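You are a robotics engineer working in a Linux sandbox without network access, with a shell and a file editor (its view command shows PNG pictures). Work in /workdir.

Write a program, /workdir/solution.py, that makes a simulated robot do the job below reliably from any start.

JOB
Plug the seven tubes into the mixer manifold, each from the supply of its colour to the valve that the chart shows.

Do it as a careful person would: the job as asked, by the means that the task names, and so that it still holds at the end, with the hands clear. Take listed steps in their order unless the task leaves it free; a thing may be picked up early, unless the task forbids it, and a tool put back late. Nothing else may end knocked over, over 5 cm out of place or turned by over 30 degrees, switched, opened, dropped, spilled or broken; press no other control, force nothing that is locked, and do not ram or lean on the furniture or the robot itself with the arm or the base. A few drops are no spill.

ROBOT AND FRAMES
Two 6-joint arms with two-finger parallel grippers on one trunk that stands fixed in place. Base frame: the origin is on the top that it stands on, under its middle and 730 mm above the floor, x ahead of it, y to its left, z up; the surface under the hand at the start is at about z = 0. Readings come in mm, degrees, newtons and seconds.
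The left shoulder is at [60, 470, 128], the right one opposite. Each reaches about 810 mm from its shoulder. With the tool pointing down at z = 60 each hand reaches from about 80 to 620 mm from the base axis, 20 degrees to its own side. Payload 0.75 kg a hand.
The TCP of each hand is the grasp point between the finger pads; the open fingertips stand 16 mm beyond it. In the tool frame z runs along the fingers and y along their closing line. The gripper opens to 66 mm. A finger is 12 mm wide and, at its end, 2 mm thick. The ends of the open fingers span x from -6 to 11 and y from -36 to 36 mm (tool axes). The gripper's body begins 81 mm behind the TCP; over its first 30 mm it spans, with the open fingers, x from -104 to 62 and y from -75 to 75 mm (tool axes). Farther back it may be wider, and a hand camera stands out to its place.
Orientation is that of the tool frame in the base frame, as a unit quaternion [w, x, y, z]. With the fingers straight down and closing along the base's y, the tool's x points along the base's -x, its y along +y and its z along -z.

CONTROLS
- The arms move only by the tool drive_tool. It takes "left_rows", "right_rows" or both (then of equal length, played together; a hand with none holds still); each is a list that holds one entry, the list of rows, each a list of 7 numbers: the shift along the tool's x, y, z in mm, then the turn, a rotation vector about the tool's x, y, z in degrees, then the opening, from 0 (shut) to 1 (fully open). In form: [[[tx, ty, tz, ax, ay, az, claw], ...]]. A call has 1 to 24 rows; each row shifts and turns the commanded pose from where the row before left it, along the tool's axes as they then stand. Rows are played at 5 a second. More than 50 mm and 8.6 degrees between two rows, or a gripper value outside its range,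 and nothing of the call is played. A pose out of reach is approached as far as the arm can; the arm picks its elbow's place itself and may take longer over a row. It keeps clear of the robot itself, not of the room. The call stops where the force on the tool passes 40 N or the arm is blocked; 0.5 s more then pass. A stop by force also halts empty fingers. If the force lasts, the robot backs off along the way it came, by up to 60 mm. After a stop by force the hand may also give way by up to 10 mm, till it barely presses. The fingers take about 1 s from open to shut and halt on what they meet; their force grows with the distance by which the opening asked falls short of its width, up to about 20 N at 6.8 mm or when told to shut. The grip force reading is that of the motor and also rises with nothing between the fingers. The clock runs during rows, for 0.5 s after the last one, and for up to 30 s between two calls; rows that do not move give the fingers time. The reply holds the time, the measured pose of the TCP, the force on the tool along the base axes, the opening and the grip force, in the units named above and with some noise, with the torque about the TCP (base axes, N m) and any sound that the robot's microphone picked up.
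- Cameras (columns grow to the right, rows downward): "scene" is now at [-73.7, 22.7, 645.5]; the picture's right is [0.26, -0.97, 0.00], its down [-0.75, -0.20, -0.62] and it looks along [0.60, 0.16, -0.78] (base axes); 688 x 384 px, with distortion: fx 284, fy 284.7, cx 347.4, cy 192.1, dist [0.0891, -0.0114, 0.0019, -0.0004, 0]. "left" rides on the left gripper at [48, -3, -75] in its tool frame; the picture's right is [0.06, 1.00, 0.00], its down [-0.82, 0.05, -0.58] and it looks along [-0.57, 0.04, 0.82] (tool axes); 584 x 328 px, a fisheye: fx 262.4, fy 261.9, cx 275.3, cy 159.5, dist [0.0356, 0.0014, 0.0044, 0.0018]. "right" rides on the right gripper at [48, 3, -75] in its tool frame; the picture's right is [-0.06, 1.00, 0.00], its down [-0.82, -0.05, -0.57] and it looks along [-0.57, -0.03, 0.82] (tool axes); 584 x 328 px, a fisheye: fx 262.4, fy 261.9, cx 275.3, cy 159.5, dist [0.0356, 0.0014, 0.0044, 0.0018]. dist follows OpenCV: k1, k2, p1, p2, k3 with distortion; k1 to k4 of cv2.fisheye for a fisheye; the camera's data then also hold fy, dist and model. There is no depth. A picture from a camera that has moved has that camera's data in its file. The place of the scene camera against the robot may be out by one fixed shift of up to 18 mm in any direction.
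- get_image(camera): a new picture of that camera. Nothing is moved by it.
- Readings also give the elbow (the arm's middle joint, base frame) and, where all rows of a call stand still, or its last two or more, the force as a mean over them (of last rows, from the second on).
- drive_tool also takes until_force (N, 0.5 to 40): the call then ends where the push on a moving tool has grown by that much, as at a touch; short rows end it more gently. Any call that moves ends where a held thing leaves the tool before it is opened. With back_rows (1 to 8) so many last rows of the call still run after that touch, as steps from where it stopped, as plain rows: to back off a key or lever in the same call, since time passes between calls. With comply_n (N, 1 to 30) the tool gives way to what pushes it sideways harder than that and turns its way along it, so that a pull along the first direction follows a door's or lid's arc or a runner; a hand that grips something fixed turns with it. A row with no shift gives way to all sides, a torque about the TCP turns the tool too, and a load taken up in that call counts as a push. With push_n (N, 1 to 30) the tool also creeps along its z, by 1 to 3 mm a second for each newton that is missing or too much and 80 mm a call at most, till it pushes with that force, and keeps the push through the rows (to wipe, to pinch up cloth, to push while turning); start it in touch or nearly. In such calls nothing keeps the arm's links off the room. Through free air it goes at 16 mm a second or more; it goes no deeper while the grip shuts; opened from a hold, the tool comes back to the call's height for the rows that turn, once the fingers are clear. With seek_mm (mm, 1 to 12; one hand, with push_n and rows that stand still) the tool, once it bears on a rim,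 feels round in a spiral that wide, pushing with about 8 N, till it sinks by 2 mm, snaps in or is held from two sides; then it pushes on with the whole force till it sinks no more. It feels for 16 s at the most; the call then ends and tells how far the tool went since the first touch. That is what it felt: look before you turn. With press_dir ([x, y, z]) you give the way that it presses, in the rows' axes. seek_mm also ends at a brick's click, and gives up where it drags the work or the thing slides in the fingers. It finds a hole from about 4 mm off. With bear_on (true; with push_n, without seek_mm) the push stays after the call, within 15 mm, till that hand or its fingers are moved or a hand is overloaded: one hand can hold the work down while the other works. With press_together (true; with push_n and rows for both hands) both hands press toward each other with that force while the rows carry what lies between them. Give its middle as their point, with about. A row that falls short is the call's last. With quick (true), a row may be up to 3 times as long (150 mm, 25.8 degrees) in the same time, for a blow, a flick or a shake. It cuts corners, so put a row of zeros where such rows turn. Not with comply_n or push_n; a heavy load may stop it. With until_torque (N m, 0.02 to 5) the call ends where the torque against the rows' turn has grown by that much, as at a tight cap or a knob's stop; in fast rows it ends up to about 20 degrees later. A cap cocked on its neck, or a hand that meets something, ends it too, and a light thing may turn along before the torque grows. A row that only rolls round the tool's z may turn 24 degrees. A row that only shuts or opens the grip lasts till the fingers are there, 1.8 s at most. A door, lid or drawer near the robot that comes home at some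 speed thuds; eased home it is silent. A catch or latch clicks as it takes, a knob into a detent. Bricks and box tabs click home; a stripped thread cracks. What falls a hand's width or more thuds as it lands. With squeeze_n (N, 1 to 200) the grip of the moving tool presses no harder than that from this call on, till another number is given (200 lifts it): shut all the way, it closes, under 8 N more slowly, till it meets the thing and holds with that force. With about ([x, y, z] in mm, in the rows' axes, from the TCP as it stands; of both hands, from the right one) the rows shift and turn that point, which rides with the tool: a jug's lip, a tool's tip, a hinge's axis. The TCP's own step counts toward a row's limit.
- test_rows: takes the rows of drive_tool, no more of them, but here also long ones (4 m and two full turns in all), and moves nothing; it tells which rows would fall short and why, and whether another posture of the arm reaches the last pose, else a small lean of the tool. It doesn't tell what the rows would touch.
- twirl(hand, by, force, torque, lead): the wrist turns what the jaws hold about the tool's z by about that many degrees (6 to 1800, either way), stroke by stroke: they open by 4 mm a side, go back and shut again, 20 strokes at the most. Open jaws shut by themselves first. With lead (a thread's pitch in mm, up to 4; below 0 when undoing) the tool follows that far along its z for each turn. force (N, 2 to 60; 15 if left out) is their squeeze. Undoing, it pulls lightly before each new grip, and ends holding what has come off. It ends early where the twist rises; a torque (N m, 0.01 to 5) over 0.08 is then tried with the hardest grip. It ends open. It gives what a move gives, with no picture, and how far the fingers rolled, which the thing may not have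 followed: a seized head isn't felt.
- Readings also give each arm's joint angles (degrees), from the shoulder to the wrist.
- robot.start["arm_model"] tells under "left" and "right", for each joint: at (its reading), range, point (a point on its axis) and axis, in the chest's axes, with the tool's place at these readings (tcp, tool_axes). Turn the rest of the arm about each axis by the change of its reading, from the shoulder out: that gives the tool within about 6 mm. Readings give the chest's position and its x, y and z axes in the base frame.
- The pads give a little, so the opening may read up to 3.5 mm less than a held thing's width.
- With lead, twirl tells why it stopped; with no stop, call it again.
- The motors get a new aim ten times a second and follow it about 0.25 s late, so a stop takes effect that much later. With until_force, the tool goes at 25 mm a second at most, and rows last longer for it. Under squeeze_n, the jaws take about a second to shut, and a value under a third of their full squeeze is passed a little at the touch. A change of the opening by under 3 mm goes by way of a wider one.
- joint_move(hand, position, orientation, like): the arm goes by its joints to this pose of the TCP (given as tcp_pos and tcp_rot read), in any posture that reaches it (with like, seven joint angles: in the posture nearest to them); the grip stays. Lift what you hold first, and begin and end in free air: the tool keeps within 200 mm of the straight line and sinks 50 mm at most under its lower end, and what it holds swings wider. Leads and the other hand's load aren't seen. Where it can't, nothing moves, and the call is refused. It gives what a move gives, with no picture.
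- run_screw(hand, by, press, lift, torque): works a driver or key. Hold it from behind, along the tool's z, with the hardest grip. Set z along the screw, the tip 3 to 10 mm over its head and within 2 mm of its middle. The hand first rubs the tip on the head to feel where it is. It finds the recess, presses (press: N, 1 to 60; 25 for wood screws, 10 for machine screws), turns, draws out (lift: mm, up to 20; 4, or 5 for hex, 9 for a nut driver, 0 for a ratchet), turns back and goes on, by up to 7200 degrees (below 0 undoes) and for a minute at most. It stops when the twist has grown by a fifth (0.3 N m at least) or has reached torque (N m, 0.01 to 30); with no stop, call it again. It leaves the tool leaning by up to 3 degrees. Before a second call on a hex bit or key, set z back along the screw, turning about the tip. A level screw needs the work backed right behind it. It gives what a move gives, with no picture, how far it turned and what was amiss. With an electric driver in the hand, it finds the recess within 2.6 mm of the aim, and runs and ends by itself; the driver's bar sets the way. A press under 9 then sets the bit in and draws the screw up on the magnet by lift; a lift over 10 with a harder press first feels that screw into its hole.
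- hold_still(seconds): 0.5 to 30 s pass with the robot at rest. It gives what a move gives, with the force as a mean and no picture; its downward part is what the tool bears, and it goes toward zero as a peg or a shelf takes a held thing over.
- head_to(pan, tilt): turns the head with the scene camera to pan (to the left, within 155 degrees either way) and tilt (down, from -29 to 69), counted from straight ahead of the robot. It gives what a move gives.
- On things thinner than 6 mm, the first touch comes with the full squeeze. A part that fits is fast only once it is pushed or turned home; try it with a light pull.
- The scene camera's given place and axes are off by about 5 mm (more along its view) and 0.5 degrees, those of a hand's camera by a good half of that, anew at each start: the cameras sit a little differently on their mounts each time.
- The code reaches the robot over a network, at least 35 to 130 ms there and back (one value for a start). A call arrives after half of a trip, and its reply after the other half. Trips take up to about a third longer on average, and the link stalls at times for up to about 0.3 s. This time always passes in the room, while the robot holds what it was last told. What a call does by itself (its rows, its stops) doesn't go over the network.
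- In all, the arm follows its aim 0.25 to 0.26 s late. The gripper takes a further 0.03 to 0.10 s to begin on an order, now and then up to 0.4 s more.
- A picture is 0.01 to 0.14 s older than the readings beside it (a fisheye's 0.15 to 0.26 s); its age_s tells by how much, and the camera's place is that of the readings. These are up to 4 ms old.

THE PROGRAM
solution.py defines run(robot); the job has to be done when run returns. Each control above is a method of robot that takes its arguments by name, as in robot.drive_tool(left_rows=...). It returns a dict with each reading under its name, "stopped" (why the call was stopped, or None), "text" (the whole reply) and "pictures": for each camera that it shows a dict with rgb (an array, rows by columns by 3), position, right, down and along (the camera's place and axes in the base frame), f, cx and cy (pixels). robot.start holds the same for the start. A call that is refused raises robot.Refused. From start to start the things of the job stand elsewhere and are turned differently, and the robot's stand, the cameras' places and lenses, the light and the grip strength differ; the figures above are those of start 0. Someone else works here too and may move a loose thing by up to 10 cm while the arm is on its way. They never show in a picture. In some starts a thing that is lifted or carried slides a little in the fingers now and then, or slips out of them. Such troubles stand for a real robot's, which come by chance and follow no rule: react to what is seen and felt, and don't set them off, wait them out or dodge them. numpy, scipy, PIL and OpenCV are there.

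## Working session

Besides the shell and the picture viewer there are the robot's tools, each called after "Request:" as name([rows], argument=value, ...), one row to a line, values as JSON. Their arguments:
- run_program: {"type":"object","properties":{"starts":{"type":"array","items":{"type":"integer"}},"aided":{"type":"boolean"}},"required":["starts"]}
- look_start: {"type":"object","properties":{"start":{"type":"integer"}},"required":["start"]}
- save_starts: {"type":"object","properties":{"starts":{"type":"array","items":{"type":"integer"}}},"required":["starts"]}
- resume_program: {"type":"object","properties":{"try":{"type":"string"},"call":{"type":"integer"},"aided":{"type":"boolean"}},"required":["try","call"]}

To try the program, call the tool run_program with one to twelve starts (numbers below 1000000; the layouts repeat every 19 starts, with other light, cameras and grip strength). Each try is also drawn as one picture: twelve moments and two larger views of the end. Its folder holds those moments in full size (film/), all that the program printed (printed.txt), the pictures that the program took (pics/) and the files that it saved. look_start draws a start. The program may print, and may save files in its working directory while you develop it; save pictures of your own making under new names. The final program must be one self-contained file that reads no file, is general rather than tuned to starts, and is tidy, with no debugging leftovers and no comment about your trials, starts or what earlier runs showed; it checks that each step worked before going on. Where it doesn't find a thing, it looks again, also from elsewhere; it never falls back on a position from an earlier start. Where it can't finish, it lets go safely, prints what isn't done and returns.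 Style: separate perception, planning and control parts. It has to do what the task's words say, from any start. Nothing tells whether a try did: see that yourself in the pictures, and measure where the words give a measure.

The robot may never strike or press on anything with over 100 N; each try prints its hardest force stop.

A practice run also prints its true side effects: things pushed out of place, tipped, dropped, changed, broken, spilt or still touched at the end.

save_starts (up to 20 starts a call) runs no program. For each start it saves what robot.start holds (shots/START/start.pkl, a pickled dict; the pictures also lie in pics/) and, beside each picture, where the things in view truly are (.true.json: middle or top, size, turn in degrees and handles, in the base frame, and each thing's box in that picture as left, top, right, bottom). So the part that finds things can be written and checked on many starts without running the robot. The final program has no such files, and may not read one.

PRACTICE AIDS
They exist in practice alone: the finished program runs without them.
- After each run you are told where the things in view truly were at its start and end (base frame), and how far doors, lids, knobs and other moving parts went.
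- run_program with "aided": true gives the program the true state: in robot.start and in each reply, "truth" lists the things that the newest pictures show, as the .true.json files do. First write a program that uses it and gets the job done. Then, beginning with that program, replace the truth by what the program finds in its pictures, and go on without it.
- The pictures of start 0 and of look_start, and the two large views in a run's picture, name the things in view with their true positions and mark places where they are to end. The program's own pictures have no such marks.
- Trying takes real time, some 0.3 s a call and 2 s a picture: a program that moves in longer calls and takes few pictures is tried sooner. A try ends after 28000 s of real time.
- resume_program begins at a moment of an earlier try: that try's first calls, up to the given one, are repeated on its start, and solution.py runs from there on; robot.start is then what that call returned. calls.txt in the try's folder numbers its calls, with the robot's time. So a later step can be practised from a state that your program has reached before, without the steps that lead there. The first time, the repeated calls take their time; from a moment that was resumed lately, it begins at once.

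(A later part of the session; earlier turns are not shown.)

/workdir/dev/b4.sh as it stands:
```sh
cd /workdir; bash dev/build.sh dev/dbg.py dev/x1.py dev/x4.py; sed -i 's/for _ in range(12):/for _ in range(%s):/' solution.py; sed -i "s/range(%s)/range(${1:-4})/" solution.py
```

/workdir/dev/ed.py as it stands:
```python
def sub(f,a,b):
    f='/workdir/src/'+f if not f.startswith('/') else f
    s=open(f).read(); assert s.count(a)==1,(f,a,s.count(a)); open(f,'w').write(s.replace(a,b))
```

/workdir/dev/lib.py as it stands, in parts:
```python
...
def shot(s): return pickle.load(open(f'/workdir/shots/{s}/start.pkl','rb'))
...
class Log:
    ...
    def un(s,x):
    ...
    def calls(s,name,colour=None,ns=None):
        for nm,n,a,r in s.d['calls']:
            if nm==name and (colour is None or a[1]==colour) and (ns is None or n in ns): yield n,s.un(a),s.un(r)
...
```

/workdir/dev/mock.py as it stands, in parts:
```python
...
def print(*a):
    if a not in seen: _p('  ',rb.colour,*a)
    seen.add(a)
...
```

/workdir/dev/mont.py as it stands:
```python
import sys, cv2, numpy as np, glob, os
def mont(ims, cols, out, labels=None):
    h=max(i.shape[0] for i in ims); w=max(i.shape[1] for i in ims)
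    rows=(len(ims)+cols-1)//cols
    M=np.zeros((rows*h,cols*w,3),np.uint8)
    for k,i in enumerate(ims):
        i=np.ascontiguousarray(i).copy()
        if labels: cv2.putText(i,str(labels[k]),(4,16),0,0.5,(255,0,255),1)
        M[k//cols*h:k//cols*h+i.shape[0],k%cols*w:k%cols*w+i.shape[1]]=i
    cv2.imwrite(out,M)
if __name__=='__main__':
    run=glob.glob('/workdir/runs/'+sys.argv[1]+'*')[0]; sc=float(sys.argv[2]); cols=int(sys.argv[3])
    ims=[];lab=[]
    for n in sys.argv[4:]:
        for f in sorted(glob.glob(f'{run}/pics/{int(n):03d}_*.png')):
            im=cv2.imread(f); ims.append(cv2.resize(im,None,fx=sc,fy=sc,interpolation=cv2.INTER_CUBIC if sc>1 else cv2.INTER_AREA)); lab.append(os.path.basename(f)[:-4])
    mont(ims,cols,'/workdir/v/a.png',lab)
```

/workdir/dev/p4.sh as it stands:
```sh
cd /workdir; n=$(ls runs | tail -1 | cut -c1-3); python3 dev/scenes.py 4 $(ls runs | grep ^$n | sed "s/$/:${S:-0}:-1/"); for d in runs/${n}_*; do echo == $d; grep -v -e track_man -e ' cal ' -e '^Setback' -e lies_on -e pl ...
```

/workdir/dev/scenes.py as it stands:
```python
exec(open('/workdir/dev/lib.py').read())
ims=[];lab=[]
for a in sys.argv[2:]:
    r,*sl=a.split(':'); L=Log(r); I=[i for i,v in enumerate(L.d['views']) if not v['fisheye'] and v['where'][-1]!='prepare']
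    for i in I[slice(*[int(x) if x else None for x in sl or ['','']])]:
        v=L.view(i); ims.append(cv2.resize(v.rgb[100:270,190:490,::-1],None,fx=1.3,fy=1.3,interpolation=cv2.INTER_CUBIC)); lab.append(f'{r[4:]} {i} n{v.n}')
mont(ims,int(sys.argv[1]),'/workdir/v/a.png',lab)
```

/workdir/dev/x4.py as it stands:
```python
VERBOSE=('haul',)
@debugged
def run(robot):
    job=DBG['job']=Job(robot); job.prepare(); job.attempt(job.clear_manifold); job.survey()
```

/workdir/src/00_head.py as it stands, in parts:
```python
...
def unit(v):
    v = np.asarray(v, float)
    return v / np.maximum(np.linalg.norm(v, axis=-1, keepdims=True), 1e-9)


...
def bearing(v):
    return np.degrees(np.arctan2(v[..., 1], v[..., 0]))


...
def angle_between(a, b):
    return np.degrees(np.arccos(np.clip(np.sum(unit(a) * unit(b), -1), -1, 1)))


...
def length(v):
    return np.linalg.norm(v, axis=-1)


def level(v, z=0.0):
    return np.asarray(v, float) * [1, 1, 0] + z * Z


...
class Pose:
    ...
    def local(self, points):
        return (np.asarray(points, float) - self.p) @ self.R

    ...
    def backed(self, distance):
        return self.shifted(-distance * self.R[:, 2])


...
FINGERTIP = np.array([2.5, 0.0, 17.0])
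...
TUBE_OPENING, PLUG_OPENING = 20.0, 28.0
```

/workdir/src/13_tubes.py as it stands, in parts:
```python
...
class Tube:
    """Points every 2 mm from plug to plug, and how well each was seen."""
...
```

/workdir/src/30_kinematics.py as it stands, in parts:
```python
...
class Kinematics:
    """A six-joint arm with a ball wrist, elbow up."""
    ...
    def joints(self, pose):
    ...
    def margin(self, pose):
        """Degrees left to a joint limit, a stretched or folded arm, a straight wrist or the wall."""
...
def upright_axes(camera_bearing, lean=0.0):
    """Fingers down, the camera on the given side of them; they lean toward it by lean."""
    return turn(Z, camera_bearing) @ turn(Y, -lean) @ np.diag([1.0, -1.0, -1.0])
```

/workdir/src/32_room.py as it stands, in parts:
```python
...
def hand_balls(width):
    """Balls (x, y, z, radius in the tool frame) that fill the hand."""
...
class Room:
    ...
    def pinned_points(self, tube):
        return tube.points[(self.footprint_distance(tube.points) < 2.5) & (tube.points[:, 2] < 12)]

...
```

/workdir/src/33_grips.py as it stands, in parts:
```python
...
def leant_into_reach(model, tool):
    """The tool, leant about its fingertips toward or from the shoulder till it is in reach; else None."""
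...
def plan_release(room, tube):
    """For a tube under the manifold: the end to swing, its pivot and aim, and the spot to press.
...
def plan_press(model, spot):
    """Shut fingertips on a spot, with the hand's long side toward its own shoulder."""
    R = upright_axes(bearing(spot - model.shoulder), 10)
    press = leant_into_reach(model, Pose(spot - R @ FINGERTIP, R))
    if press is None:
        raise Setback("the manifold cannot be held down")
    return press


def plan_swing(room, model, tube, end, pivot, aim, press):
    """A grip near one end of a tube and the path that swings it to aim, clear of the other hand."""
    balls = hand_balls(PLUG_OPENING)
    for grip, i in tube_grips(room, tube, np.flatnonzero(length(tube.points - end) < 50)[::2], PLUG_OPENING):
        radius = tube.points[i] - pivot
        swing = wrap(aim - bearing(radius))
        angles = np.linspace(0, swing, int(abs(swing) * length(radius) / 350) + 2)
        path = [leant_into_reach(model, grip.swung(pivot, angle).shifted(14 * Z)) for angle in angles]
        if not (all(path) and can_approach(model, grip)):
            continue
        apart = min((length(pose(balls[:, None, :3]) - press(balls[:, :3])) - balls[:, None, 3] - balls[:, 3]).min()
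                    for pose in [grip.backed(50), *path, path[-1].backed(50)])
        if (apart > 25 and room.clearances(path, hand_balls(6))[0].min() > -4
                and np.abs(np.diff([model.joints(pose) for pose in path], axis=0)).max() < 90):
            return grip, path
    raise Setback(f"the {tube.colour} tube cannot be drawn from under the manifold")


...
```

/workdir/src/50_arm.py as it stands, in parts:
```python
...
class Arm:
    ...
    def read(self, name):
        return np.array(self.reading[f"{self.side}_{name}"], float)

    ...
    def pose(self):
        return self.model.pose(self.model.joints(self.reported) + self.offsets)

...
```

```bash
cd /workdir && cat > dev/t17.py <<'E'
exec(open('/workdir/dev/lib.py').read())
L=Log('026_start46')
n,(room,tube),r=next(L.calls('plan_release'))
K={s:Kinematics(shot(0),s) for s in('left','right')}
print(room.manifold.p,bearing(room.manifold.R[:,0]))
print(room.manifold.local(tube.points[::8]))
end,pivot,aim,spot=plan_release(room,tube)
print(room.manifold.local([end,pivot,spot]),aim)
for side in K:
  for sp in (spot,room.manifold((-58,-120,0)),room.manifold((58,-120,0)),room.manifold((-58,120,0))):
    m=K[side]
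    for b in (0,180):
        R=upright_axes(bearing(sp-m.shoulder)+b,10 if b==0 else -10); P=Pose(sp-R@FINGERTIP,R)
        print(side,sp,b,m.joints(P),round(m.margin(P),1))
E
python3 dev/t17.py
```

```text
[339.9  188.98  34.04] -2.3167435214979792
[[-113.54  -79.78  -30.  ]
 [ -98.47  -78.42  -25.08]
 [ -82.65  -77.09  -25.98]
 [ -67.77  -76.54  -31.76]
 [ -51.83  -76.09  -32.57]
 [ -35.84  -75.64  -32.54]
 [ -19.85  -75.2   -32.5 ]
 [  -3.85  -74.76  -32.47]
 [  12.14  -74.31  -32.43]
 [  28.14  -73.87  -32.4 ]
 [  44.13  -73.43  -32.36]
 [  60.07  -73.36  -31.51]
 [  73.47  -75.28  -23.31]
 [  87.48  -75.    -16.87]
 [ 102.71  -73.35  -21.41]]
[[-113.54  -79.78  -30.  ]
 [  71.97  -74.9   -35.35]
 [  30.    115.     -0.  ]] -136.62496547658353
left [374.52 302.66  31.81] 0 [ 28.02   3.12 123.64  -0.    43.25 180.  ] -5.0
left [374.52 302.66  31.81] 180 [ 28.02   3.81 122.51  -0.    43.68   0.  ] 18.9
left [277.1   71.45  36.41] 0 [ 61.42  18.33 100.49   0.    51.18 180.  ] -5.0
left [277.1   71.45  36.41] 180 [61.42 19.06 99.14  0.   51.79  0.  ] 34.5
left [393.01  66.76  36.22] 0 [ 50.45  30.32  80.71   0.    58.97 180.  ] -5.0
left [393.01  66.76  36.22] 180 [50.45 31.18 79.04 -0.   59.78  0.  ] 38.8
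left [286.8  311.21  31.86] 0 [  35.    -10.53  139.58    0.     40.95 -180.  ] -5.0
left [286.8  311.21  31.86] 180 [ 35.    -9.75 138.57  -0.    41.18   0.  ] 11.1
right [374.52 302.66  31.81] 0 [  67.85   70.06   11.89    0.     88.04 -180.  ] -14.3
right [374.52 302.66  31.81] 180 [67.85 70.05 11.89 -0.   88.05  0.  ] -14.3
right [277.1   71.45  36.41] 0 [  68.15   43.15   57.73   -0.     69.12 -180.  ] -5.0
right [277.1   71.45  36.41] 180 [68.15 44.39 55.27 -0.   70.34  0.  ] 25.6
right [393.01  66.76  36.22] 0 [  58.18   62.6    20.48    0.     86.92 -180.  ] -5.8
right [393.01  66.76  36.22] 180 [58.18 66.86 11.89 -0.   91.24  0.  ] -14.3
right [286.8  311.21  31.86] 0 [ 73.81  69.84  11.89   0.    88.27 180.  ] -14.3
right [286.8  311.21  31.86] 180 [73.81 69.83 11.89 -0.   88.28  0.  ] -14.3
```

View /workdir/v/a.png

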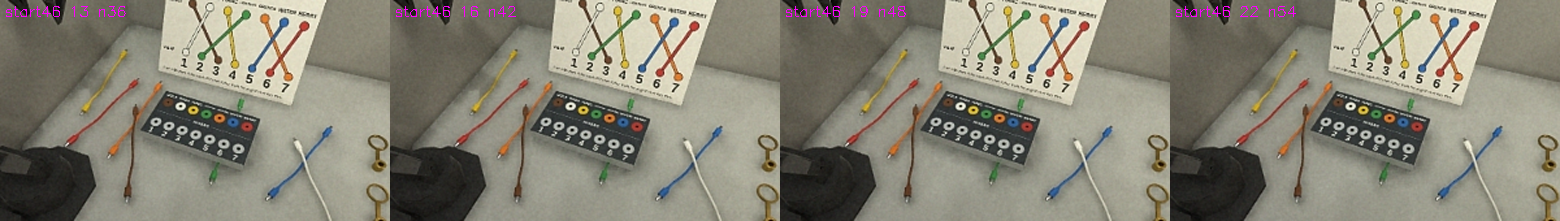

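```bash
cd /workdir && cat > dev/t17.py <<'E'
exec(open('/workdir/dev/lib.py').read())
K={s:Kinematics(shot(0),s) for s in('left','right')}
cases=[]
L=Log('026_start46')
n,(room,tube),r=next(L.calls('plan_release'))
cases.append(('46 first',room,tube))
loc=room.manifold.local(tube.points)
k=np.argmin(np.abs(loc[:,0]-60)); d=unit(np.array([-10,-139,0])-level(loc[k]))
loc2=loc.copy(); loc2[:k]=loc[k]+np.outer(np.arange(k,0,-1)*2,d); 
p2=room.manifold(loc2); p2[:k,2]=3
cases.append(('46 second',room,Tube('green',p2,tube.seen)))
for run in ('025_start33','025_start46'):
    L=Log(run)
    for nm,n,a,r in L.d['calls']:
        if nm=='plan_pull':
            a=L.un(a); cases.append((run,a[0],[x for x in a if isinstance(x,Tube)][0])); break
for name,room,tube in cases:
    end,pivot,aim,spot=plan_release(room,tube)
    print(name,room.manifold.p,'%.0f'%bearing(room.manifold.R[:,0]),'end,pivot,spot',*room.manifold.local([end,pivot,spot]).round(),round(aim))
    print('   under',*room.manifold.local(room.pinned_points(tube)[[0,-1]]).round())
    h,p=('left','right') if room.manifold.local(spot)[1]>0 else ('right','left')
    for b in (180,120,60,25,-25,-60,-120):
        R=upright_axes(bearing(spot-K[h].shoulder)+b); press=leant_into_reach(K[h],Pose(spot-R@FINGERTIP,R))
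        if press is None: print(b,'none'); continue
        try:
            g,path=plan_swing(room,K[p],tube,end,pivot,aim,press)
            balls=hand_balls(PLUG_OPENING)
            apart = min((length(pose(balls[:, None, :3]) - press(balls[:, :3])) - balls[:, None, 3] - balls[:, 3]).min() for pose in [g.backed(50), *path, path[-1].backed(50)])
            print('  ',h,b,K[h].joints(press).round(),'lean %.0f'%angle_between(press.R[:,2],-Z),'grip',room.manifold.local(g(FINGERTIP)).round(),g.R[:,2],'end',room.manifold.local(path[-1](FINGERTIP)).round(),'apart %.0f'%apart,len(path))
        except Setback as e: print('  ',b,e)
E
python3 dev/t17.py
```

```text
46 first [339.9  188.98  34.04] -2 end,pivot,spot [-114.  -80.  -30.] [ 72. -75. -35.] [ 30. 115.  -0.] -137
   under [-75. -77. -29.] [ 72. -75. -25.]
   left 180 [ 28.  10. 114.  -0.  57.  -0.] lean 0 grip [-102.  -79.  -30.] [ 0.5   0.03 -0.87] end [ -50. -200.  -18.] apart 143 24
   left 120 [ 28.   9. 114.  -0.  56. -60.] lean 0 grip [-102.  -79.  -30.] [ 0.5   0.03 -0.87] end [ -50. -200.  -18.] apart 111 24
   left 60 [  28.    9.  115.   -0.   56. -120.] lean 0 grip [-102.  -79.  -30.] [ 0.5   0.03 -0.87] end [ -50. -200.  -18.] apart 97 24
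   left 25 [  28.    9.  115.   -0.   56. -155.] lean 0 grip [-102.  -79.  -30.] [ 0.5   0.03 -0.87] end [ -50. -200.  -18.] apart 140 24
   left -25 [ 28.   9. 115.  -0.  56. 155.] lean 0 grip [-102.  -79.  -30.] [ 0.5   0.03 -0.87] end [ -50. -200.  -18.] apart 145 24
   left -60 [ 28.   9. 115.  -0.  56. 120.] lean 0 grip [-102.  -79.  -30.] [ 0.5   0.03 -0.87] end [ -50. -200.  -18.] apart 152 24
   left -120 [ 28.   9. 114.  -0.  56.  60.] lean 0 grip [-102.  -79.  -30.] [ 0.5   0.03 -0.87] end [ -50. -200.  -18.] apart 145 24
46 second [339.9  188.98  34.04] -2 end,pivot,spot [116. -72. -25.] [ -11. -140.  -37.] [ -58. -120.   -0.] -33
   under [ -11. -140.  -34.] [ 72. -75. -25.]
   right 180 [68. 44. 55.  0. 70.  0.] lean 10 grip [103. -73. -28.] [ 0.  0. -1.] end [ 102. -209.  -17.] apart 34 25
   120 the green tube cannot be drawn from under the manifold
   right 60 [ 68.  43.  57.   0.  69. 120.] lean 10 grip [103. -73. -26.] [ 0.02 -0.24 -0.97] end [ 102. -209.  -15.] apart 34 25
   right 25 [ 68.  43.  58.   0.  69. 155.] lean 10 grip [103. -73. -28.] [ 0.  0. -1.] end [ 102. -209.  -17.] apart 35 25
   right -25 [  68.   43.   58.   -0.   69. -155.] lean 10 grip [103. -73. -28.] [ 0.  0. -1.] end [ 102. -209.  -17.] apart 37 25
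   right -60 [  68.   43.   57.   -0.   69. -120.] lean 10 grip [103. -73. -28.] [ 0.  0. -1.] end [ 102. -209.  -17.] apart 31 25
   right -120 [ 68.  44.  56.  -0.  70. -60.] lean 10 grip [103. -73. -28.] [ 0.  0. -1.] end [ 102. -209.  -17.] apart 36 25
025_start33 [345.44 183.78  32.81] -2 end,pivot,spot [ 122. -109.  -31.] [  67. -141.  -34.] [ -58. -120.    0.] -33
   under [  67. -141.  -31.] [  75. -135.  -30.]
   right 180 [67. 44. 57. -0. 69.  0.] lean 10 grip [ 110. -115.  -34.] [ 0.  0. -1.] end [ 110. -167.  -21.] apart 49 10
   right 120 [67. 44. 58.  0. 69. 60.] lean 10 grip [ 113. -113.  -31.] [-0.13 -0.32 -0.94] end [ 113. -169.  -17.] apart 38 11
   right 60 [ 67.  55.  36.   0.  90. 120.] lean 0 grip [ 110. -115.  -34.] [ 0.  0. -1.] end [ 110. -167.  -21.] apart 26 10
   right 25 [ 67.  54.  37.   0.  89. 155.] lean 0 grip [ 110. -115.  -34.] [ 0.  0. -1.] end [ 110. -167.  -21.] apart 38 10
   right -25 [  68.   54.   37.    0.   89. -155.] lean 0 grip [ 110. -115.  -34.] [ 0.  0. -1.] end [ 110. -167.  -21.] apart 50 10
   right -60 [  68.   55.   36.    0.   90. -120.] lean 0 grip [ 110. -115.  -34.] [ 0.  0. -1.] end [ 110. -167.  -21.] apart 37 10
   right -120 [ 68.  44.  58.  -0.  69. -60.] lean 10 grip [ 110. -115.  -34.] [ 0.  0. -1.] end [ 110. -167.  -21.] apart 53 10
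025_start46 [339.68 188.98  34.52] -2 end,pivot,spot [-113.  -80.  -29.] [ 71. -75. -36.] [ 30. 115.  -0.] -136
   under [-75. -78. -29.] [ 71. -75. -24.]
   left 180 [ 28.   9. 114.  -0.  57.   0.] lean 0 grip [-102.  -79.  -29.] [ 0.5   0.02 -0.87] end [ -50. -200.  -18.] apart 144 24
   left 120 [ 28.   9. 114.  -0.  57. -60.] lean 0 grip [-102.  -79.  -29.] [ 0.5   0.02 -0.87] end [ -50. -200.  -18.] apart 111 24
   left 60 [  28.    9.  115.   -0.   56. -120.] lean 0 grip [-102.  -79.  -29.] [ 0.5   0.02 -0.87] end [ -50. -200.  -18.] apart 97 24
   left 25 [  28.    9.  115.   -0.   56. -155.] lean 0 grip [-102.  -79.  -29.] [ 0.5   0.02 -0.87] end [ -50. -200.  -18.] apart 140 24
   left -25 [ 28.   9. 115.  -0.  56. 155.] lean 0 grip [-102.  -79.  -29.] [ 0.5   0.02 -0.87] end [ -50. -200.  -18.] apart 146 24
   left -60 [ 28.   9. 115.  -0.  56. 120.] lean 0 grip [-102.  -79.  -29.] [ 0.5   0.02 -0.87] end [ -50. -200.  -18.] apart 152 24
   left -120 [ 28.   9. 114.  -0.  57.  60.] lean 0 grip [-102.  -79.  -29.] [ 0.5   0.02 -0.87] end [ -50. -200.  -18.] apart 146 24
```

```bash
cd /workdir && python3 - <<'E'
exec(open('dev/ed.py').read())
sub('src/33_grips.py','''    """Shut fingertips on a spot, with the hand's long side toward its own shoulder."""
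    R = upright_axes(bearing(spot - model.shoulder), 10)
''','''    """The tool with its shut fingertips on a spot."""
    R = upright_axes(bearing(model.shoulder - spot))
''')
sub('src/33_grips.py','apart > 25','apart > 20')
E
bash dev/b4.sh 3
```

```text
1838 solution.pyTraceback (most recent call last):
  File "<stdin>", line 2, in <module>
  File "<string>", line 3, in sub
FileNotFoundError: [Errno 2] No such file or directory: '/workdir/src/src/33_grips.py'
```

Request:
run_program(starts=[46,33], aided=true)

```text
start 46: the program ran to its end; ended at 107 s after 54 calls; force stops 0; side effects: none; picture: runs/027_start46/film.png
truly, at the start (base frame, mm): brown tube middle [220.0, 338.0, 6.0]; brown plug middle [109.0, 288.0, 7.0], turned 114.0 degrees; brown plug middle [331.0, 388.0, 8.0], turned 115.0 degrees; white tube middle [267.0, -118.0, 6.0]; white plug middle [160.0, -176.0, 7.0], turned 118.0 degrees; white plug middle [374.0, -58.0, 8.0], turned 120.0 degrees; yellow tube middle [409.0, 530.0, 5.0]; yellow plug middle [287.0, 522.0, 7.0], turned 94.0 degrees; yellow plug middle [531.0, 538.0, 7.0], turned 94.0 degrees; green tube middle [329.0, 115.0, 6.0]; green plug middle [207.0, 115.0, 21.0], turned 89.0 degrees; green plug middle [453.0, 115.0, 18.0], turned 94.0 degrees; orange tube middle [315.0, 374.0, 5.0]; orange plug middle [193.0, 379.0, 7.0], turned 88.0 degrees; orange plug middle [437.0, 369.0, 7.0], turned 88.0 degrees; blue tube middle [331.0, -79.0, 5.0]
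truly, at the end (base frame, mm): brown tube middle [220.0, 338.0, 6.0]; brown plug middle [109.0, 288.0, 7.0], turned 114.0 degrees; brown plug middle [331.0, 388.0, 8.0], turned 115.0 degrees; white tube middle [267.0, -118.0, 6.0]; white plug middle [160.0, -176.0, 7.0], turned 118.0 degrees; white plug middle [374.0, -58.0, 8.0], turned 120.0 degrees; yellow tube middle [409.0, 530.0, 5.0]; yellow plug middle [287.0, 522.0, 7.0], turned 94.0 degrees; yellow plug middle [531.0, 538.0, 7.0], turned 94.0 degrees; green tube middle [329.0, 115.0, 6.0]; green plug middle [207.0, 115.0, 21.0], turned 89.0 degrees; green plug middle [453.0, 115.0, 18.0], turned 94.0 degrees; orange tube middle [315.0, 374.0, 5.0]; orange plug middle [193.0, 379.0, 7.0], turned 88.0 degrees; orange plug middle [437.0, 369.0, 7.0], turned 88.0 degrees; blue tube middle [331.0, -79.0, 5.0]

start 33: the program ran to its end; ended at 157 s after 83 calls; force stops 0; side effects: none; picture: runs/027_start33/film.png
truly, at the start (base frame, mm): brown tube middle [288.0, 309.0, 30.0]; brown plug middle [224.0, 210.0, 11.0], turned 138.0 degrees; brown plug middle [355.0, 407.0, 11.0], turned 152.0 degrees; white tube middle [405.0, -131.0, 5.0]; white plug middle [284.0, -126.0, 7.0], turned 87.0 degrees; white plug middle [527.0, -137.0, 7.0], turned 87.0 degrees; yellow tube middle [307.0, 474.0, 5.0]; yellow plug middle [192.0, 433.0, 7.0], turned 110.0 degrees; yellow plug middle [422.0, 516.0, 7.0], turned 110.0 degrees; green tube middle [375.0, 18.0, 24.0]; green plug middle [266.0, 69.0, 43.0], turned 67.0 degrees; green plug middle [486.0, -30.0, 9.0], turned 69.0 degrees; orange tube middle [382.0, 397.0, 5.0]; orange plug middle [261.0, 406.0, 8.0], turned 84.0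 degrees; orange plug middle [504.0, 390.0, 7.0], turned 88.0 degrees; blue tube middle [362.0, 10.0, 4.0]
truly, at the end (base frame, mm): brown tube middle [409.0, 486.0, 7.0]; brown plug middle [293.0, 447.0, 8.0], turned -70.0 degrees; brown plug middle [526.0, 521.0, 8.0], turned -75.0 degrees; white tube middle [405.0, -131.0, 5.0]; white plug middle [284.0, -126.0, 7.0], turned 87.0 degrees; white plug middle [527.0, -137.0, 7.0], turned 87.0 degrees; yellow tube middle [307.0, 474.0, 5.0]; yellow plug middle [192.0, 433.0, 7.0], turned 110.0 degrees; yellow plug middle [422.0, 516.0, 7.0], turned 110.0 degrees; green tube middle [357.0, -32.0, 8.0]; green plug middle [256.0, -101.0, 8.0], turned -56.0 degrees; green plug middle [458.0, 37.0, 8.0], turned -55.0 degrees; orange tube middle [382.0, 397.0, 6.0]; orange plug middle [261.0, 406.0, 8.0], turned 85.0 degrees; orange plug middle [504.0, 390.0, 7.0], turned 88.0 degrees; blue tube middle [362.0, 10.0, 4.0]
```

```bash
cd /workdir && python3 - <<'E'
exec(open('dev/ed.py').read())
sub('33_grips.py','''    """Shut fingertips on a spot, with the hand's long side toward its own shoulder."""
    R = upright_axes(bearing(spot - model.shoulder), 10)
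''','''    """The tool with its shut fingertips on a spot."""
    R = upright_axes(bearing(model.shoulder - spot))
''')
sub('33_grips.py','apart > 25','apart > 20')
E
bash dev/b4.sh 4; grep -n "apart > " solution.py
```

```text
1838 solution.py
1110:        if (apart > 20 and room.clearances(path, hand_balls(6))[0].min() > -4
```

Request:
run_program(starts=[46,33], aided=true)

```text
start 46: the program ran to its end; ended at 161 s after 99 calls; force stops 1, the hardest at 40 N; side effects: none; picture: runs/028_start46/film.png
truly, at the start (base frame, mm): brown tube middle [220.0, 338.0, 6.0]; brown plug middle [109.0, 288.0, 7.0], turned 114.0 degrees; brown plug middle [331.0, 388.0, 8.0], turned 115.0 degrees; white tube middle [267.0, -118.0, 6.0]; white plug middle [160.0, -176.0, 7.0], turned 118.0 degrees; white plug middle [374.0, -58.0, 8.0], turned 120.0 degrees; yellow tube middle [409.0, 530.0, 5.0]; yellow plug middle [287.0, 522.0, 7.0], turned 94.0 degrees; yellow plug middle [531.0, 538.0, 7.0], turned 94.0 degrees; green tube middle [329.0, 115.0, 6.0]; green plug middle [207.0, 115.0, 21.0], turned 89.0 degrees; green plug middle [453.0, 115.0, 18.0], turned 94.0 degrees; orange tube middle [315.0, 374.0, 5.0]; orange plug middle [193.0, 379.0, 7.0], turned 88.0 degrees; orange plug middle [437.0, 369.0, 7.0], turned 88.0 degrees; blue tube middle [331.0, -79.0, 5.0]
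truly, at the end (base frame, mm): brown tube middle [220.0, 338.0, 6.0]; brown plug middle [109.0, 288.0, 7.0], turned 114.0 degrees; brown plug middle [331.0, 388.0, 8.0], turned 115.0 degrees; white tube middle [267.0, -118.0, 6.0]; white plug middle [160.0, -176.0, 7.0], turned 118.0 degrees; white plug middle [374.0, -58.0, 8.0], turned 120.0 degrees; yellow tube middle [409.0, 530.0, 5.0]; yellow plug middle [287.0, 522.0, 7.0], turned 94.0 degrees; yellow plug middle [531.0, 538.0, 7.0], turned 94.0 degrees; green tube middle [331.0, 78.0, 4.0]; green plug middle [258.0, -5.0, 9.0], turned 163.0 degrees; green plug middle [447.0, 115.0, 8.0], turned 94.0 degrees; orange tube middle [315.0, 374.0, 5.0]; orange plug middle [193.0, 379.0, 7.0], turned 88.0 degrees; orange plug middle [437.0, 369.0, 7.0], turned 88.0 degrees; blue tube middle [331.0, -79.0, 5.0]

start 33: the program ran to its end; ended at 207 s after 121 calls; force stops 0; side effects: none; picture: runs/028_start33/film.png
truly, at the start (base frame, mm): brown tube middle [288.0, 309.0, 30.0]; brown plug middle [224.0, 210.0, 11.0], turned 138.0 degrees; brown plug middle [355.0, 407.0, 11.0], turned 152.0 degrees; white tube middle [405.0, -131.0, 5.0]; white plug middle [284.0, -126.0, 7.0], turned 87.0 degrees; white plug middle [527.0, -137.0, 7.0], turned 87.0 degrees; yellow tube middle [307.0, 474.0, 5.0]; yellow plug middle [192.0, 433.0, 7.0], turned 110.0 degrees; yellow plug middle [422.0, 516.0, 7.0], turned 110.0 degrees; green tube middle [375.0, 18.0, 24.0]; green plug middle [266.0, 69.0, 43.0], turned 67.0 degrees; green plug middle [486.0, -30.0, 9.0], turned 69.0 degrees; orange tube middle [382.0, 397.0, 5.0]; orange plug middle [261.0, 406.0, 8.0], turned 84.0 degrees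; orange plug middle [504.0, 390.0, 7.0], turned 88.0 degrees; blue tube middle [362.0, 10.0, 4.0]
truly, at the end (base frame, mm): brown tube middle [406.0, 486.0, 7.0]; brown plug middle [289.0, 452.0, 8.0], turned -73.0 degrees; brown plug middle [525.0, 517.0, 8.0], turned -77.0 degrees; white tube middle [405.0, -131.0, 5.0]; white plug middle [284.0, -126.0, 7.0], turned 87.0 degrees; white plug middle [527.0, -137.0, 7.0], turned 87.0 degrees; yellow tube middle [307.0, 474.0, 5.0]; yellow plug middle [192.0, 433.0, 7.0], turned 110.0 degrees; yellow plug middle [422.0, 516.0, 7.0], turned 110.0 degrees; green tube middle [352.0, -51.0, 8.0]; green plug middle [243.0, -106.0, 8.0], turned -63.0 degrees; green plug middle [462.0, 3.0, 7.0], turned -65.0 degrees; orange tube middle [382.0, 397.0, 6.0]; orange plug middle [261.0, 406.0, 8.0], turned 85.0 degrees; orange plug middle [504.0, 390.0, 7.0], turned 88.0 degrees; blue tube middle [362.0, 6.0, 5.0]
```

```bash
cd /workdir && bash dev/p4.sh 3
```

```text
== runs/028_start33
[81 153] plan_release blue end [465. 70.7 3. ] pivot [407.1 39.9 0. ] aim -33 spot [282.4 66.2 33.8] M [345.2 183.7 33.4] -2
[81 153] plan_swing grip [451.4 63.4 17. ] z [ 0. 0. -10.] end [447.1 14.7 31.2]
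[98 179] l [452.1 63. 22.8] F [-0.7 -0.7 -4. ] w 12.4 o [ 0.3 -2.4 17.7]
[101 182] l [456.5 47.1 30.4] F [-7.7 8. -2.6] w 12.4 o [ 0.6 0.4 16.3]
[104 184] l [454.1 34.2 28.7] F [-5.1 5.7 -1.3] w 12.4 o [ 0.8 1.1 17. ]
[107 187] l [448.4 18.9 29. ] F [-8.3 10.2 -1. ] w 12.4 o [-0.1 -0.6 17.1]
[110 190] l [447.1 14.7 31.2] F [-8.3 9.6 -1. ] w 12.4 o [-0.1 -1.4 19.6]
[115 194]  the right arm fell short: out of reach [49.5 50.5 0. 48.5 -1.2 73.9 9.2]
[121 206] real 199.4531512260437
 
== runs/028_start46
[40 82] plan_release green end [224.5 113.6 8.2] pivot [403.3 111.3 0. ] aim -134 spot [374.2 302.7 31.6] M [339.4 189. 33.7] -2
[40 82] plan_swing grip [225.3 113.7 23.2] z [ 5. 0.3 -8.7] end [279.7 -16.8 37.2]
[59 110] r [225.7 114.6 25.9] F [ -0.7 -10.5 -4.6] w 13.9 o [-0.4 1.5 23.8]
[62 112] r [227. 98.7 33.1] F [ 3.2 12.4 -4.3] w 13.9 o [ 0.6 1.5 25.5]
[65 115] r [230.3 82.6 33.1] F [ 3.7 15.6 -6. ] w 13.6 o [ 1. -0.3 23.8]
[68 118] r [234.5 65.4 33.5] F [ 4.1 17.7 -8.3] w 13.6 o [ 0.6 0. 24.6]
[71 120] r [239.4 48.2 33.9] F [ 4.2 16.4 -8.6] w 13.6 o [ 1.4 -0.8 23.8]
[74 123] r [245.3 32. 34.1] F [ 5.9 20.1 -10.7] w 13.6 o [ 0.3 -0.2 23.7]
[77 125] r [253.8 17.8 34.8] F [ 5.2 23. -10.8] w 13.6 o [ 3.6 -2.4 21.4]
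[80 128] r [265.5 1.3 36.1] F [ 4.8 22.4 -10.9] w 13.9 o [ 3.2 -0.9 19.6]
[83 131]  the right arm fell short: stopped in row 1 (left hand): the force on the tool passed its limit at 40 N (the readings are from after the stop); the commanded pos
[99 160] real 163.7710280418396
 
```

View /workdir/v/a.png

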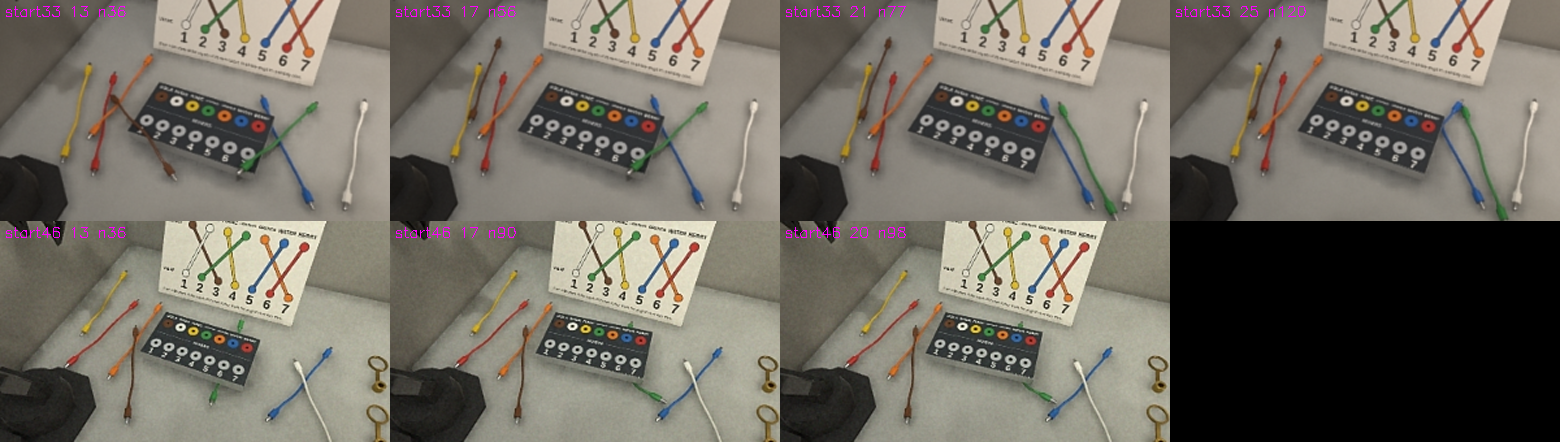

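```bash
cd /workdir && cat runs/028_start46/printed.txt | sed -n '/^\[7[6-9]/,$p' | cut -c1-260 | head -40; ls runs/028_start46/film runs/028_start46/pics | tail -40; cat dev/moves.py
```

```text
[76 124]    r [251.2  21.6  34.8] err [ 0.1  3.4 -2.5] F [  5.8  23.8 -12.2] w 13.6 o [ 1.6 -1.1 22.8]
[77 125]    r [253.8  17.8  34.8] err [ 2.3  0.8 -1.7] F [  5.2  23.  -10.8] w 13.6 o [ 3.6 -2.4 21.4]
[78 126]    r [258.2  11.3  35.5] err [-0.4  3.6 -1.3] F [  6.   22.4 -10.9] w 13.6 o [ 2.5 -1.7 20.4]
[79 127]    r [260.8   7.6  35.7] err [ 2.1  1.  -1.3] F [  4.6  21.5 -10.8] w 13.6 o [ 2.6 -2.1 19.4]
[80 128]    r [265.5   1.3  36.1] err [-5.5  8.  -0.3] F [  4.8  22.4 -10.9] w 13.9 o [ 3.2 -0.9 19.6]
[81 129]    r [264.3   2.6  36.3] err [ 0.3  2.9 -0.8] F [  5.4  22.3 -11.3] w 13.6 o [ 3.2 -2.7 19.4]
[83 131] SETBACK ['pull_free', 'haul', 'follow', 'play'] the right arm fell short: stopped in row 1 (left hand): the force on the tool passed its limit at 40 N (the readings are from after the stop); the commanded pose is now the measured one [ 27.1   9.3   0.
Setback: the right arm fell short: stopped in row 1 (left hand): the force on the tool passed its limit at 40 N (the readings are from after the stop); the commanded pose is now the measured one.
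[95 153] track_manifold (18, '[-3.2  1.1  0.2] [-0.1  0.1  0.2]')
[95 153] track_manifold (19, '[-0.5 -0.  -0.6] [-0.1 -0.1 -0. ]')
[99 160] real 163.7710280418396
                                                                                                                                                                                                                                                                    
013_left.json
013_left.png
015_left.json
015_left.png
018_left.json
018_left.png
022_left.json
022_left.png
025_left.json
025_left.png
027_left.json
027_left.png
033_right.json
033_right.png
035_right.json
035_right.png
038_right.json
038_right.png
041_right.json
041_right.png
044_right.json
044_right.png
046_scene.json
046_scene.png
048_left.json
048_left.png
051_left.json
051_left.png
055_right.json
055_right.png
110_scene.json
110_scene.png
113_left.json
113_left.png
116_left.json
116_left.png
120_scene.json
120_scene.png
121_scene.json
121_scene.png
exec(open('/workdir/dev/lib.py').read())
L=Log(sys.argv[1]); a,b=int(sys.argv[2]),int(sys.argv[3]); np.set_printoptions(precision=1)
for side,n,qc,qr,qg,s,trim,F,T,w,e in L.d['moves']:
    if a<=n<=b: print(n,side[0],Kinematics(shot(0),side).pose(qr).p.round(),'q',qr.round(),'c-q',qc-qr,'err',e,'F',F.round(),w)
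```

View /workdir/runs/028_start46/film.png

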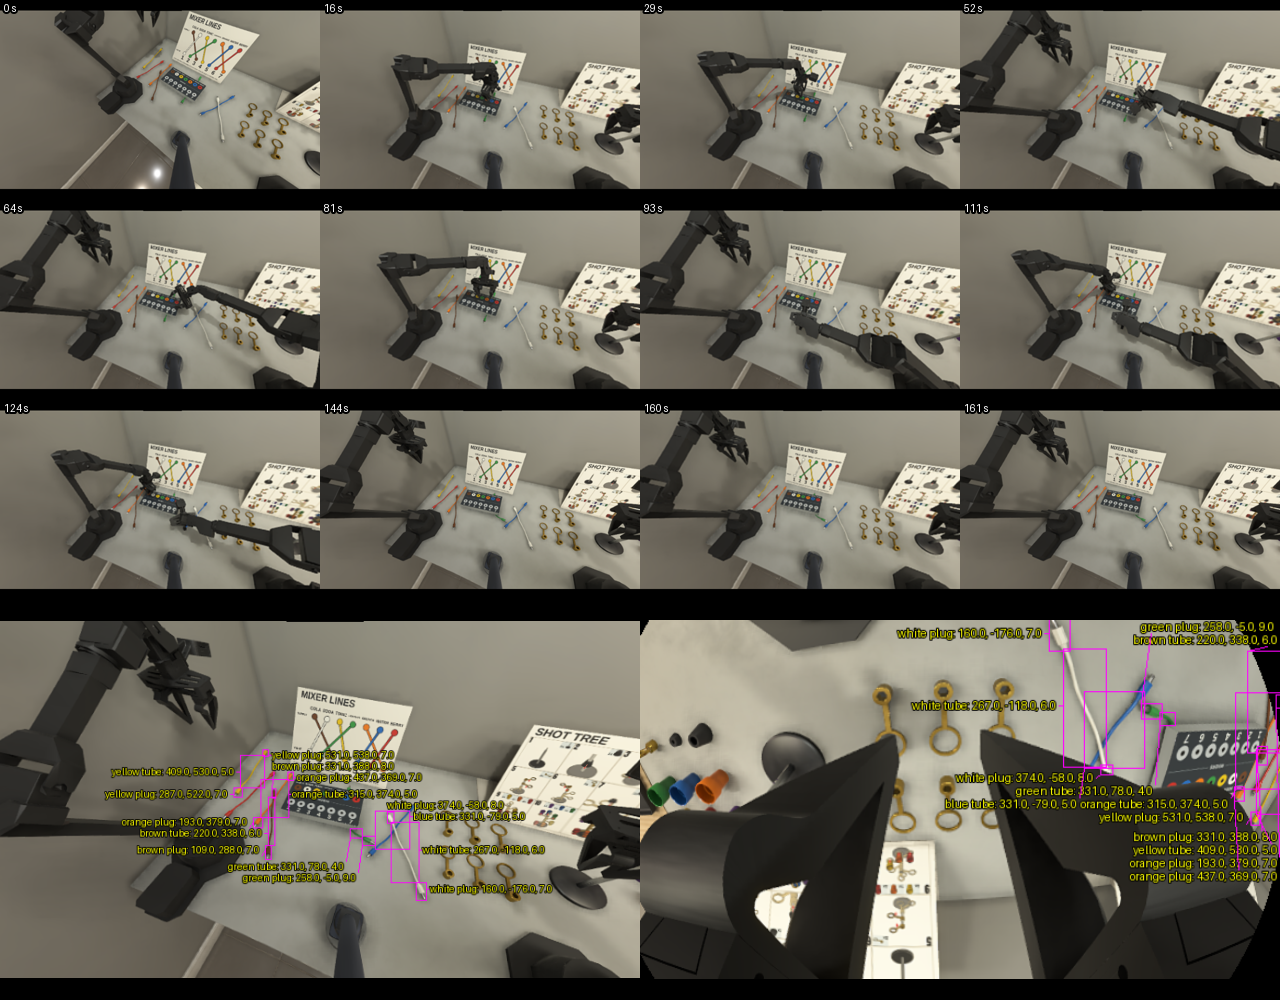

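```bash
cd /workdir && python3 dev/moves.py 028_start46 50 90 | cut -c1-170; python3 - <<'E'
exec(open('/workdir/dev/lib.py').read())
L=Log('028_start46')
for n,a,r in L.calls('track_manifold'):
    if n>30 and r: print(n,r.p,bearing(r.R[:,0]),r.R[:,2]*57.3)
ims=[cv2.imread('runs/028_start46/pics/'+f) for f in('048_left.png','113_left.png')]
fs=sorted(glob.glob('runs/028_start46/film/*'));print(fs)
ims=[cv2.resize(i[40:300,80:480],None,fx=2,fy=2,interpolation=cv2.INTER_CUBIC) for i in ims]
cv2.imwrite('v/a.png',np.hstack(ims))
E
```

```text
50 r [218. 119.  15.] q [ 85.  59.  39. -32.  78.  88.] c-q [-0.2 -0.9  0.3  1.   0.2 -0.2] err [ 0.6  1.4 -2.7] F [1. 9. 4.] 14.3
51 l [367. 308.  81.] q [ 27.   6. 112.   2.  64.  -3.] c-q [ 0.1  0.6 -0.7  0.4 -0.4 -0.2] err [-1.   1.4  1.6] F [-4.  2.  1.] 0.0
52 l [369. 307.  53.] q [ 27.   9. 114.   2.  60.  -3.] c-q [ 0.1  0.3  0.5  0.4 -0.6 -0.1] err [ 0.4  0.1 -0.5] F [ 1. -0.  2.] 0.0
53 l [369. 307.  52.] q [ 27.   9. 114.   2.  59.  -3.] c-q [ 0.1  0.2  0.5  0.4 -0.6 -0. ] err [ 0.7  0.1 -0.8] F [0. 0. 2.] 0.0
54 l [369. 307.  51.] q [ 27.   9. 114.   2.  59.  -3.] c-q [ 0.1  0.2  0.5  0.4 -0.5 -0.1] err [ 0.6 -0.2 -1.2] F [1. 0. 2.] 0.0
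55 l [369. 307.  50.] q [ 27.   9. 114.   2.  59.  -3.] c-q [ 0.1  0.3  0.5  0.4 -0.6 -0.1] err [ 0.4 -0.  -0.6] F [ 1. -1.  2.] 0.0
56 l [369. 307.  49.] q [ 27.   9. 114.   2.  59.  -3.] c-q [ 0.1  0.3  0.5  0.4 -0.6 -0.1] err [ 0.4 -0.1 -0.7] F [ 0. -0.  2.] 0.0
57 l [369. 307.  49.] q [ 27.   9. 114.   2.  59.  -3.] c-q [ 0.1  0.4  0.5  0.4 -0.7 -0.1] err [ 0.4 -0.1  0.1] F [-1.  1.  6.] 0.0
58 l [369. 307.  49.] q [ 27.   9. 114.   1.  59.  -2.] c-q [-0.   1.5  1.2  0.5 -0.5 -0.2] err [ 0.3 -0.1  0.1] F [ 0.  1. 24.] 0.0
59 r [220. 118.  24.] q [ 84.  60.  37. -31.  80.  87.] c-q [ 0.  -1.4  0.1  0.8 -0.4  0. ] err [ 2.1 -0.2  0.1] F [ -1. -10.  -5.] 13.9
60 r [220. 113.  24.] q [ 84.  57.  42. -31.  78.  85.] c-q [ 0.1 -3.   0.7  0.5 -0.6  0.3] err [ 1.7 -1.4 -6.3] F [ 1. 13. -4.] 13.9
61 r [221. 107.  24.] q [ 84.  53.  49. -31.  74.  85.] c-q [ 0.2 -2.8  0.3  0.2 -0.1 -0. ] err [ 1.9 -1.  -6.1] F [ 2. 12. -4.] 13.9
62 r [222. 102.  25.] q [ 84.  51.  53. -32.  71.  84.] c-q [ 0.1 -2.9  0.5  0.6 -0.2  0.2] err [ 2.7 -0.7 -5.8] F [ 3. 12. -4.] 13.9
63 r [223.  97.  26.] q [ 84.  49.  57. -32.  68.  84.] c-q [ 0.1 -3.1  1.   0.8 -0.3  0.1] err [ 3.2  0.5 -5.1] F [ 3. 14. -4.] 13.9
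64 r [225.  92.  26.] q [ 83.  47.  61. -33.  65.  83.] c-q [ 0.2 -3.1  0.9  0.8 -0.  -0.2] err [ 3.6  0.8 -4.9] F [ 4. 18. -6.] 13.6
65 r [226.  86.  27.] q [ 83.  45.  65. -33.  63.  82.] c-q [ 0.2 -2.9  0.5  0.9  0.1 -0.6] err [ 3.5 -0.6 -4. ] F [ 4. 16. -6.] 13.6
66 r [227.  81.  27.] q [ 83.  43.  68. -33.  60.  80.] c-q [ 0.2 -3.3  1.3  0.7 -0.2  0.1] err [ 3.6  1.8 -4.8] F [ 4. 16. -7.] 13.6
67 r [229.  76.  27.] q [ 82.  41.  71. -33.  58.  79.] c-q [ 0.2 -3.1  1.1  0.7 -0.1  0.1] err [ 3.3  0.5 -4.2] F [ 4. 17. -7.] 13.6
68 r [229.  69.  27.] q [ 82.  40.  75. -33.  55.  78.] c-q [ 0.  -2.9  0.7  1.   0.2 -0.7] err [ 2.6  0.1 -4.2] F [ 4. 18. -8.] 13.6
69 r [231.  65.  27.] q [ 81.  38.  77. -33.  53.  76.] c-q [-0.1 -3.2  1.1  1.   0.   0. ] err [ 2.7  2.  -4.5] F [ 4. 17. -9.] 13.6
70 r [232.  59.  27.] q [ 81.  36.  80. -33.  51.  75.] c-q [-0.2 -2.9  0.7  0.9  0.4 -0. ] err [ 2.4  0.8 -3.7] F [ 4. 16. -9.] 13.6
71 r [233.  53.  28.] q [ 80.  35.  83. -33.  49.  73.] c-q [-0.3 -2.9  0.9  0.8  0.1 -0. ] err [ 1.8  1.3 -3.8] F [ 4. 16. -9.] 13.6
72 r [235.  48.  28.] q [ 80.  34.  85. -33.  46.  71.] c-q [-0.4 -2.9  0.7  1.2  0.3 -0.6] err [ 1.2  1.3 -3.9] F [ 4. 18. -9.] 13.6
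73 r [236.  42.  28.] q [ 79.  32.  87. -33.  45.  69.] c-q [-0.6 -3.   1.   1.  -0.1 -0.6] err [ 0.1  1.8 -3.9] F [ 4. 18. -9.] 13.6
74 r [239.  37.  28.] q [ 78.  31.  89. -33.  43.  67.] c-q [-0.9 -2.9  1.   1.2  0.  -0.3] err [ 1.2  1.5 -3.2] F [  6.  20. -11.] 13.6
75 r [241.  32.  29.] q [ 78.  30.  92. -32.  40.  65.] c-q [-0.8 -2.7  0.8  1.2  0.5 -0.3] err [ 0.7  2.2 -2.5] F [  7.  22. -11.] 13.6
76 r [243.  29.  30.] q [ 77.  29.  93. -32.  38.  62.] c-q [-1.1 -2.8  0.9  1.8  0.5 -0.8] err [ 0.1  3.4 -2.5] F [  6.  24. -12.] 13.6
77 r [248.  22.  31.] q [ 76.  28.  95. -31.  37.  60.] c-q [-1.3 -2.6  0.9  1.6  0.5 -1.1] err [ 2.3  0.8 -1.7] F [  5.  23. -11.] 13.6
78 r [250.  19.  32.] q [ 75.  27.  97. -30.  35.  56.] c-q [-0.9 -2.6  0.8  1.8  0.6 -0.8] err [-0.4  3.6 -1.3] F [  6.  22. -11.] 13.6
79 r [255.  12.  32.] q [ 74.  26.  98. -29.  34.  52.] c-q [-1.1 -2.5  0.9  1.   0.5 -0.2] err [ 2.1  1.  -1.3] F [  5.  22. -11.] 13.6
80 r [252.  13.  33.] q [ 73.  25.  99. -27.  31.  49.] c-q [-1.3 -2.7  1.2  1.1  0.6 -0.4] err [-5.5  8.  -0.3] F [  5.  22. -11.] 13.9
81 r [257.   9.  33.] q [ 73.  25. 100. -26.  31.  46.] c-q [-1.5 -2.5  1.   1.8  0.5 -1.1] err [ 0.3  2.9 -0.8] F [  5.  22. -11.] 13.6
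84 l [370. 304.  49.] q [ 27.   9. 114.   2.  58.  -2.] c-q [-0.2  1.5  1.2  0.1  0.2 -0.6] err [ 1.  -3.   0.1] F [ 1. -0.  1.] 0.0
85 l [375. 301. 115.] q [ 27.   3. 109.   2.  67.  -2.] c-q [-0.2  0.9  0.5  0.1  0.6 -0.4] err [ 6.4 -6.5 16.9] F [ 1.  0. -2.] 0.0
86 r [256.   9.  31.] q [ 72.  24. 101. -25.  29.  42.] c-q [-0.2 -0.5  0.1  0.2  0.3  0.2] err [-1.5  1.7 -3.1] F [-0. -0. -2.] 27.9
87 r [240. -14.  70.] q [ 74.  17. 104. -22.  35.  41.] c-q [ 0.1 -1.8  0.3 -0.2 -0.1  0.3] err [-1.6 -2.7 -7.2] F [ 2.  4. -0.] 27.9
88 r [ 188. -328.  296.] q [ 49. -30. 105.  -1. 105.  50.] c-q [-0.6 -0.7 -1.   0.2  0.4 -0.4] err [-3.5  0.3 -1.2] F [-1.  0. -3.] 27.9
89 l [260. 478. 338.] q [ -6. -27.  94.   4. 111.  -7.] c-q [ 1.9  2.  -1.2 -1.9  1.   1.4] err [-10.    0.3   8.6] F [-0. -0. -3.] 0.0
32 [338.57 190.5   34.01] -2.3987889513062615 [-0.43  1.1  57.29]
34 [338.21 189.87  33.9 ] -2.4967545661581605 [-0.53  1.26 57.28]
95 [352.23 182.14  33.88] 3.8225482681961935 [ 0.23  1.03 57.29]
95 [351.68 182.09  33.28] 3.7928820716291978 [ 0.12  1.13 57.29]
['runs/028_start46/film/00_0s.png', 'runs/028_start46/film/01_16s.png', 'runs/028_start46/film/02_29s.png', 'runs/028_start46/film/03_52s.png', 'runs/028_start46/film/04_64s.png', 'runs/028_start46/film/05_81s.png', 'runs/028_start46/film/06_93s.png', 'runs/028_start46/film/07_111s.png', 'runs/028_start46/film/08_124s.png', 'runs/028_start46/film/09_144s.png', 'runs/028_start46/film/10_160s.png', 'runs/028_start46/film/11_161s.png']
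```

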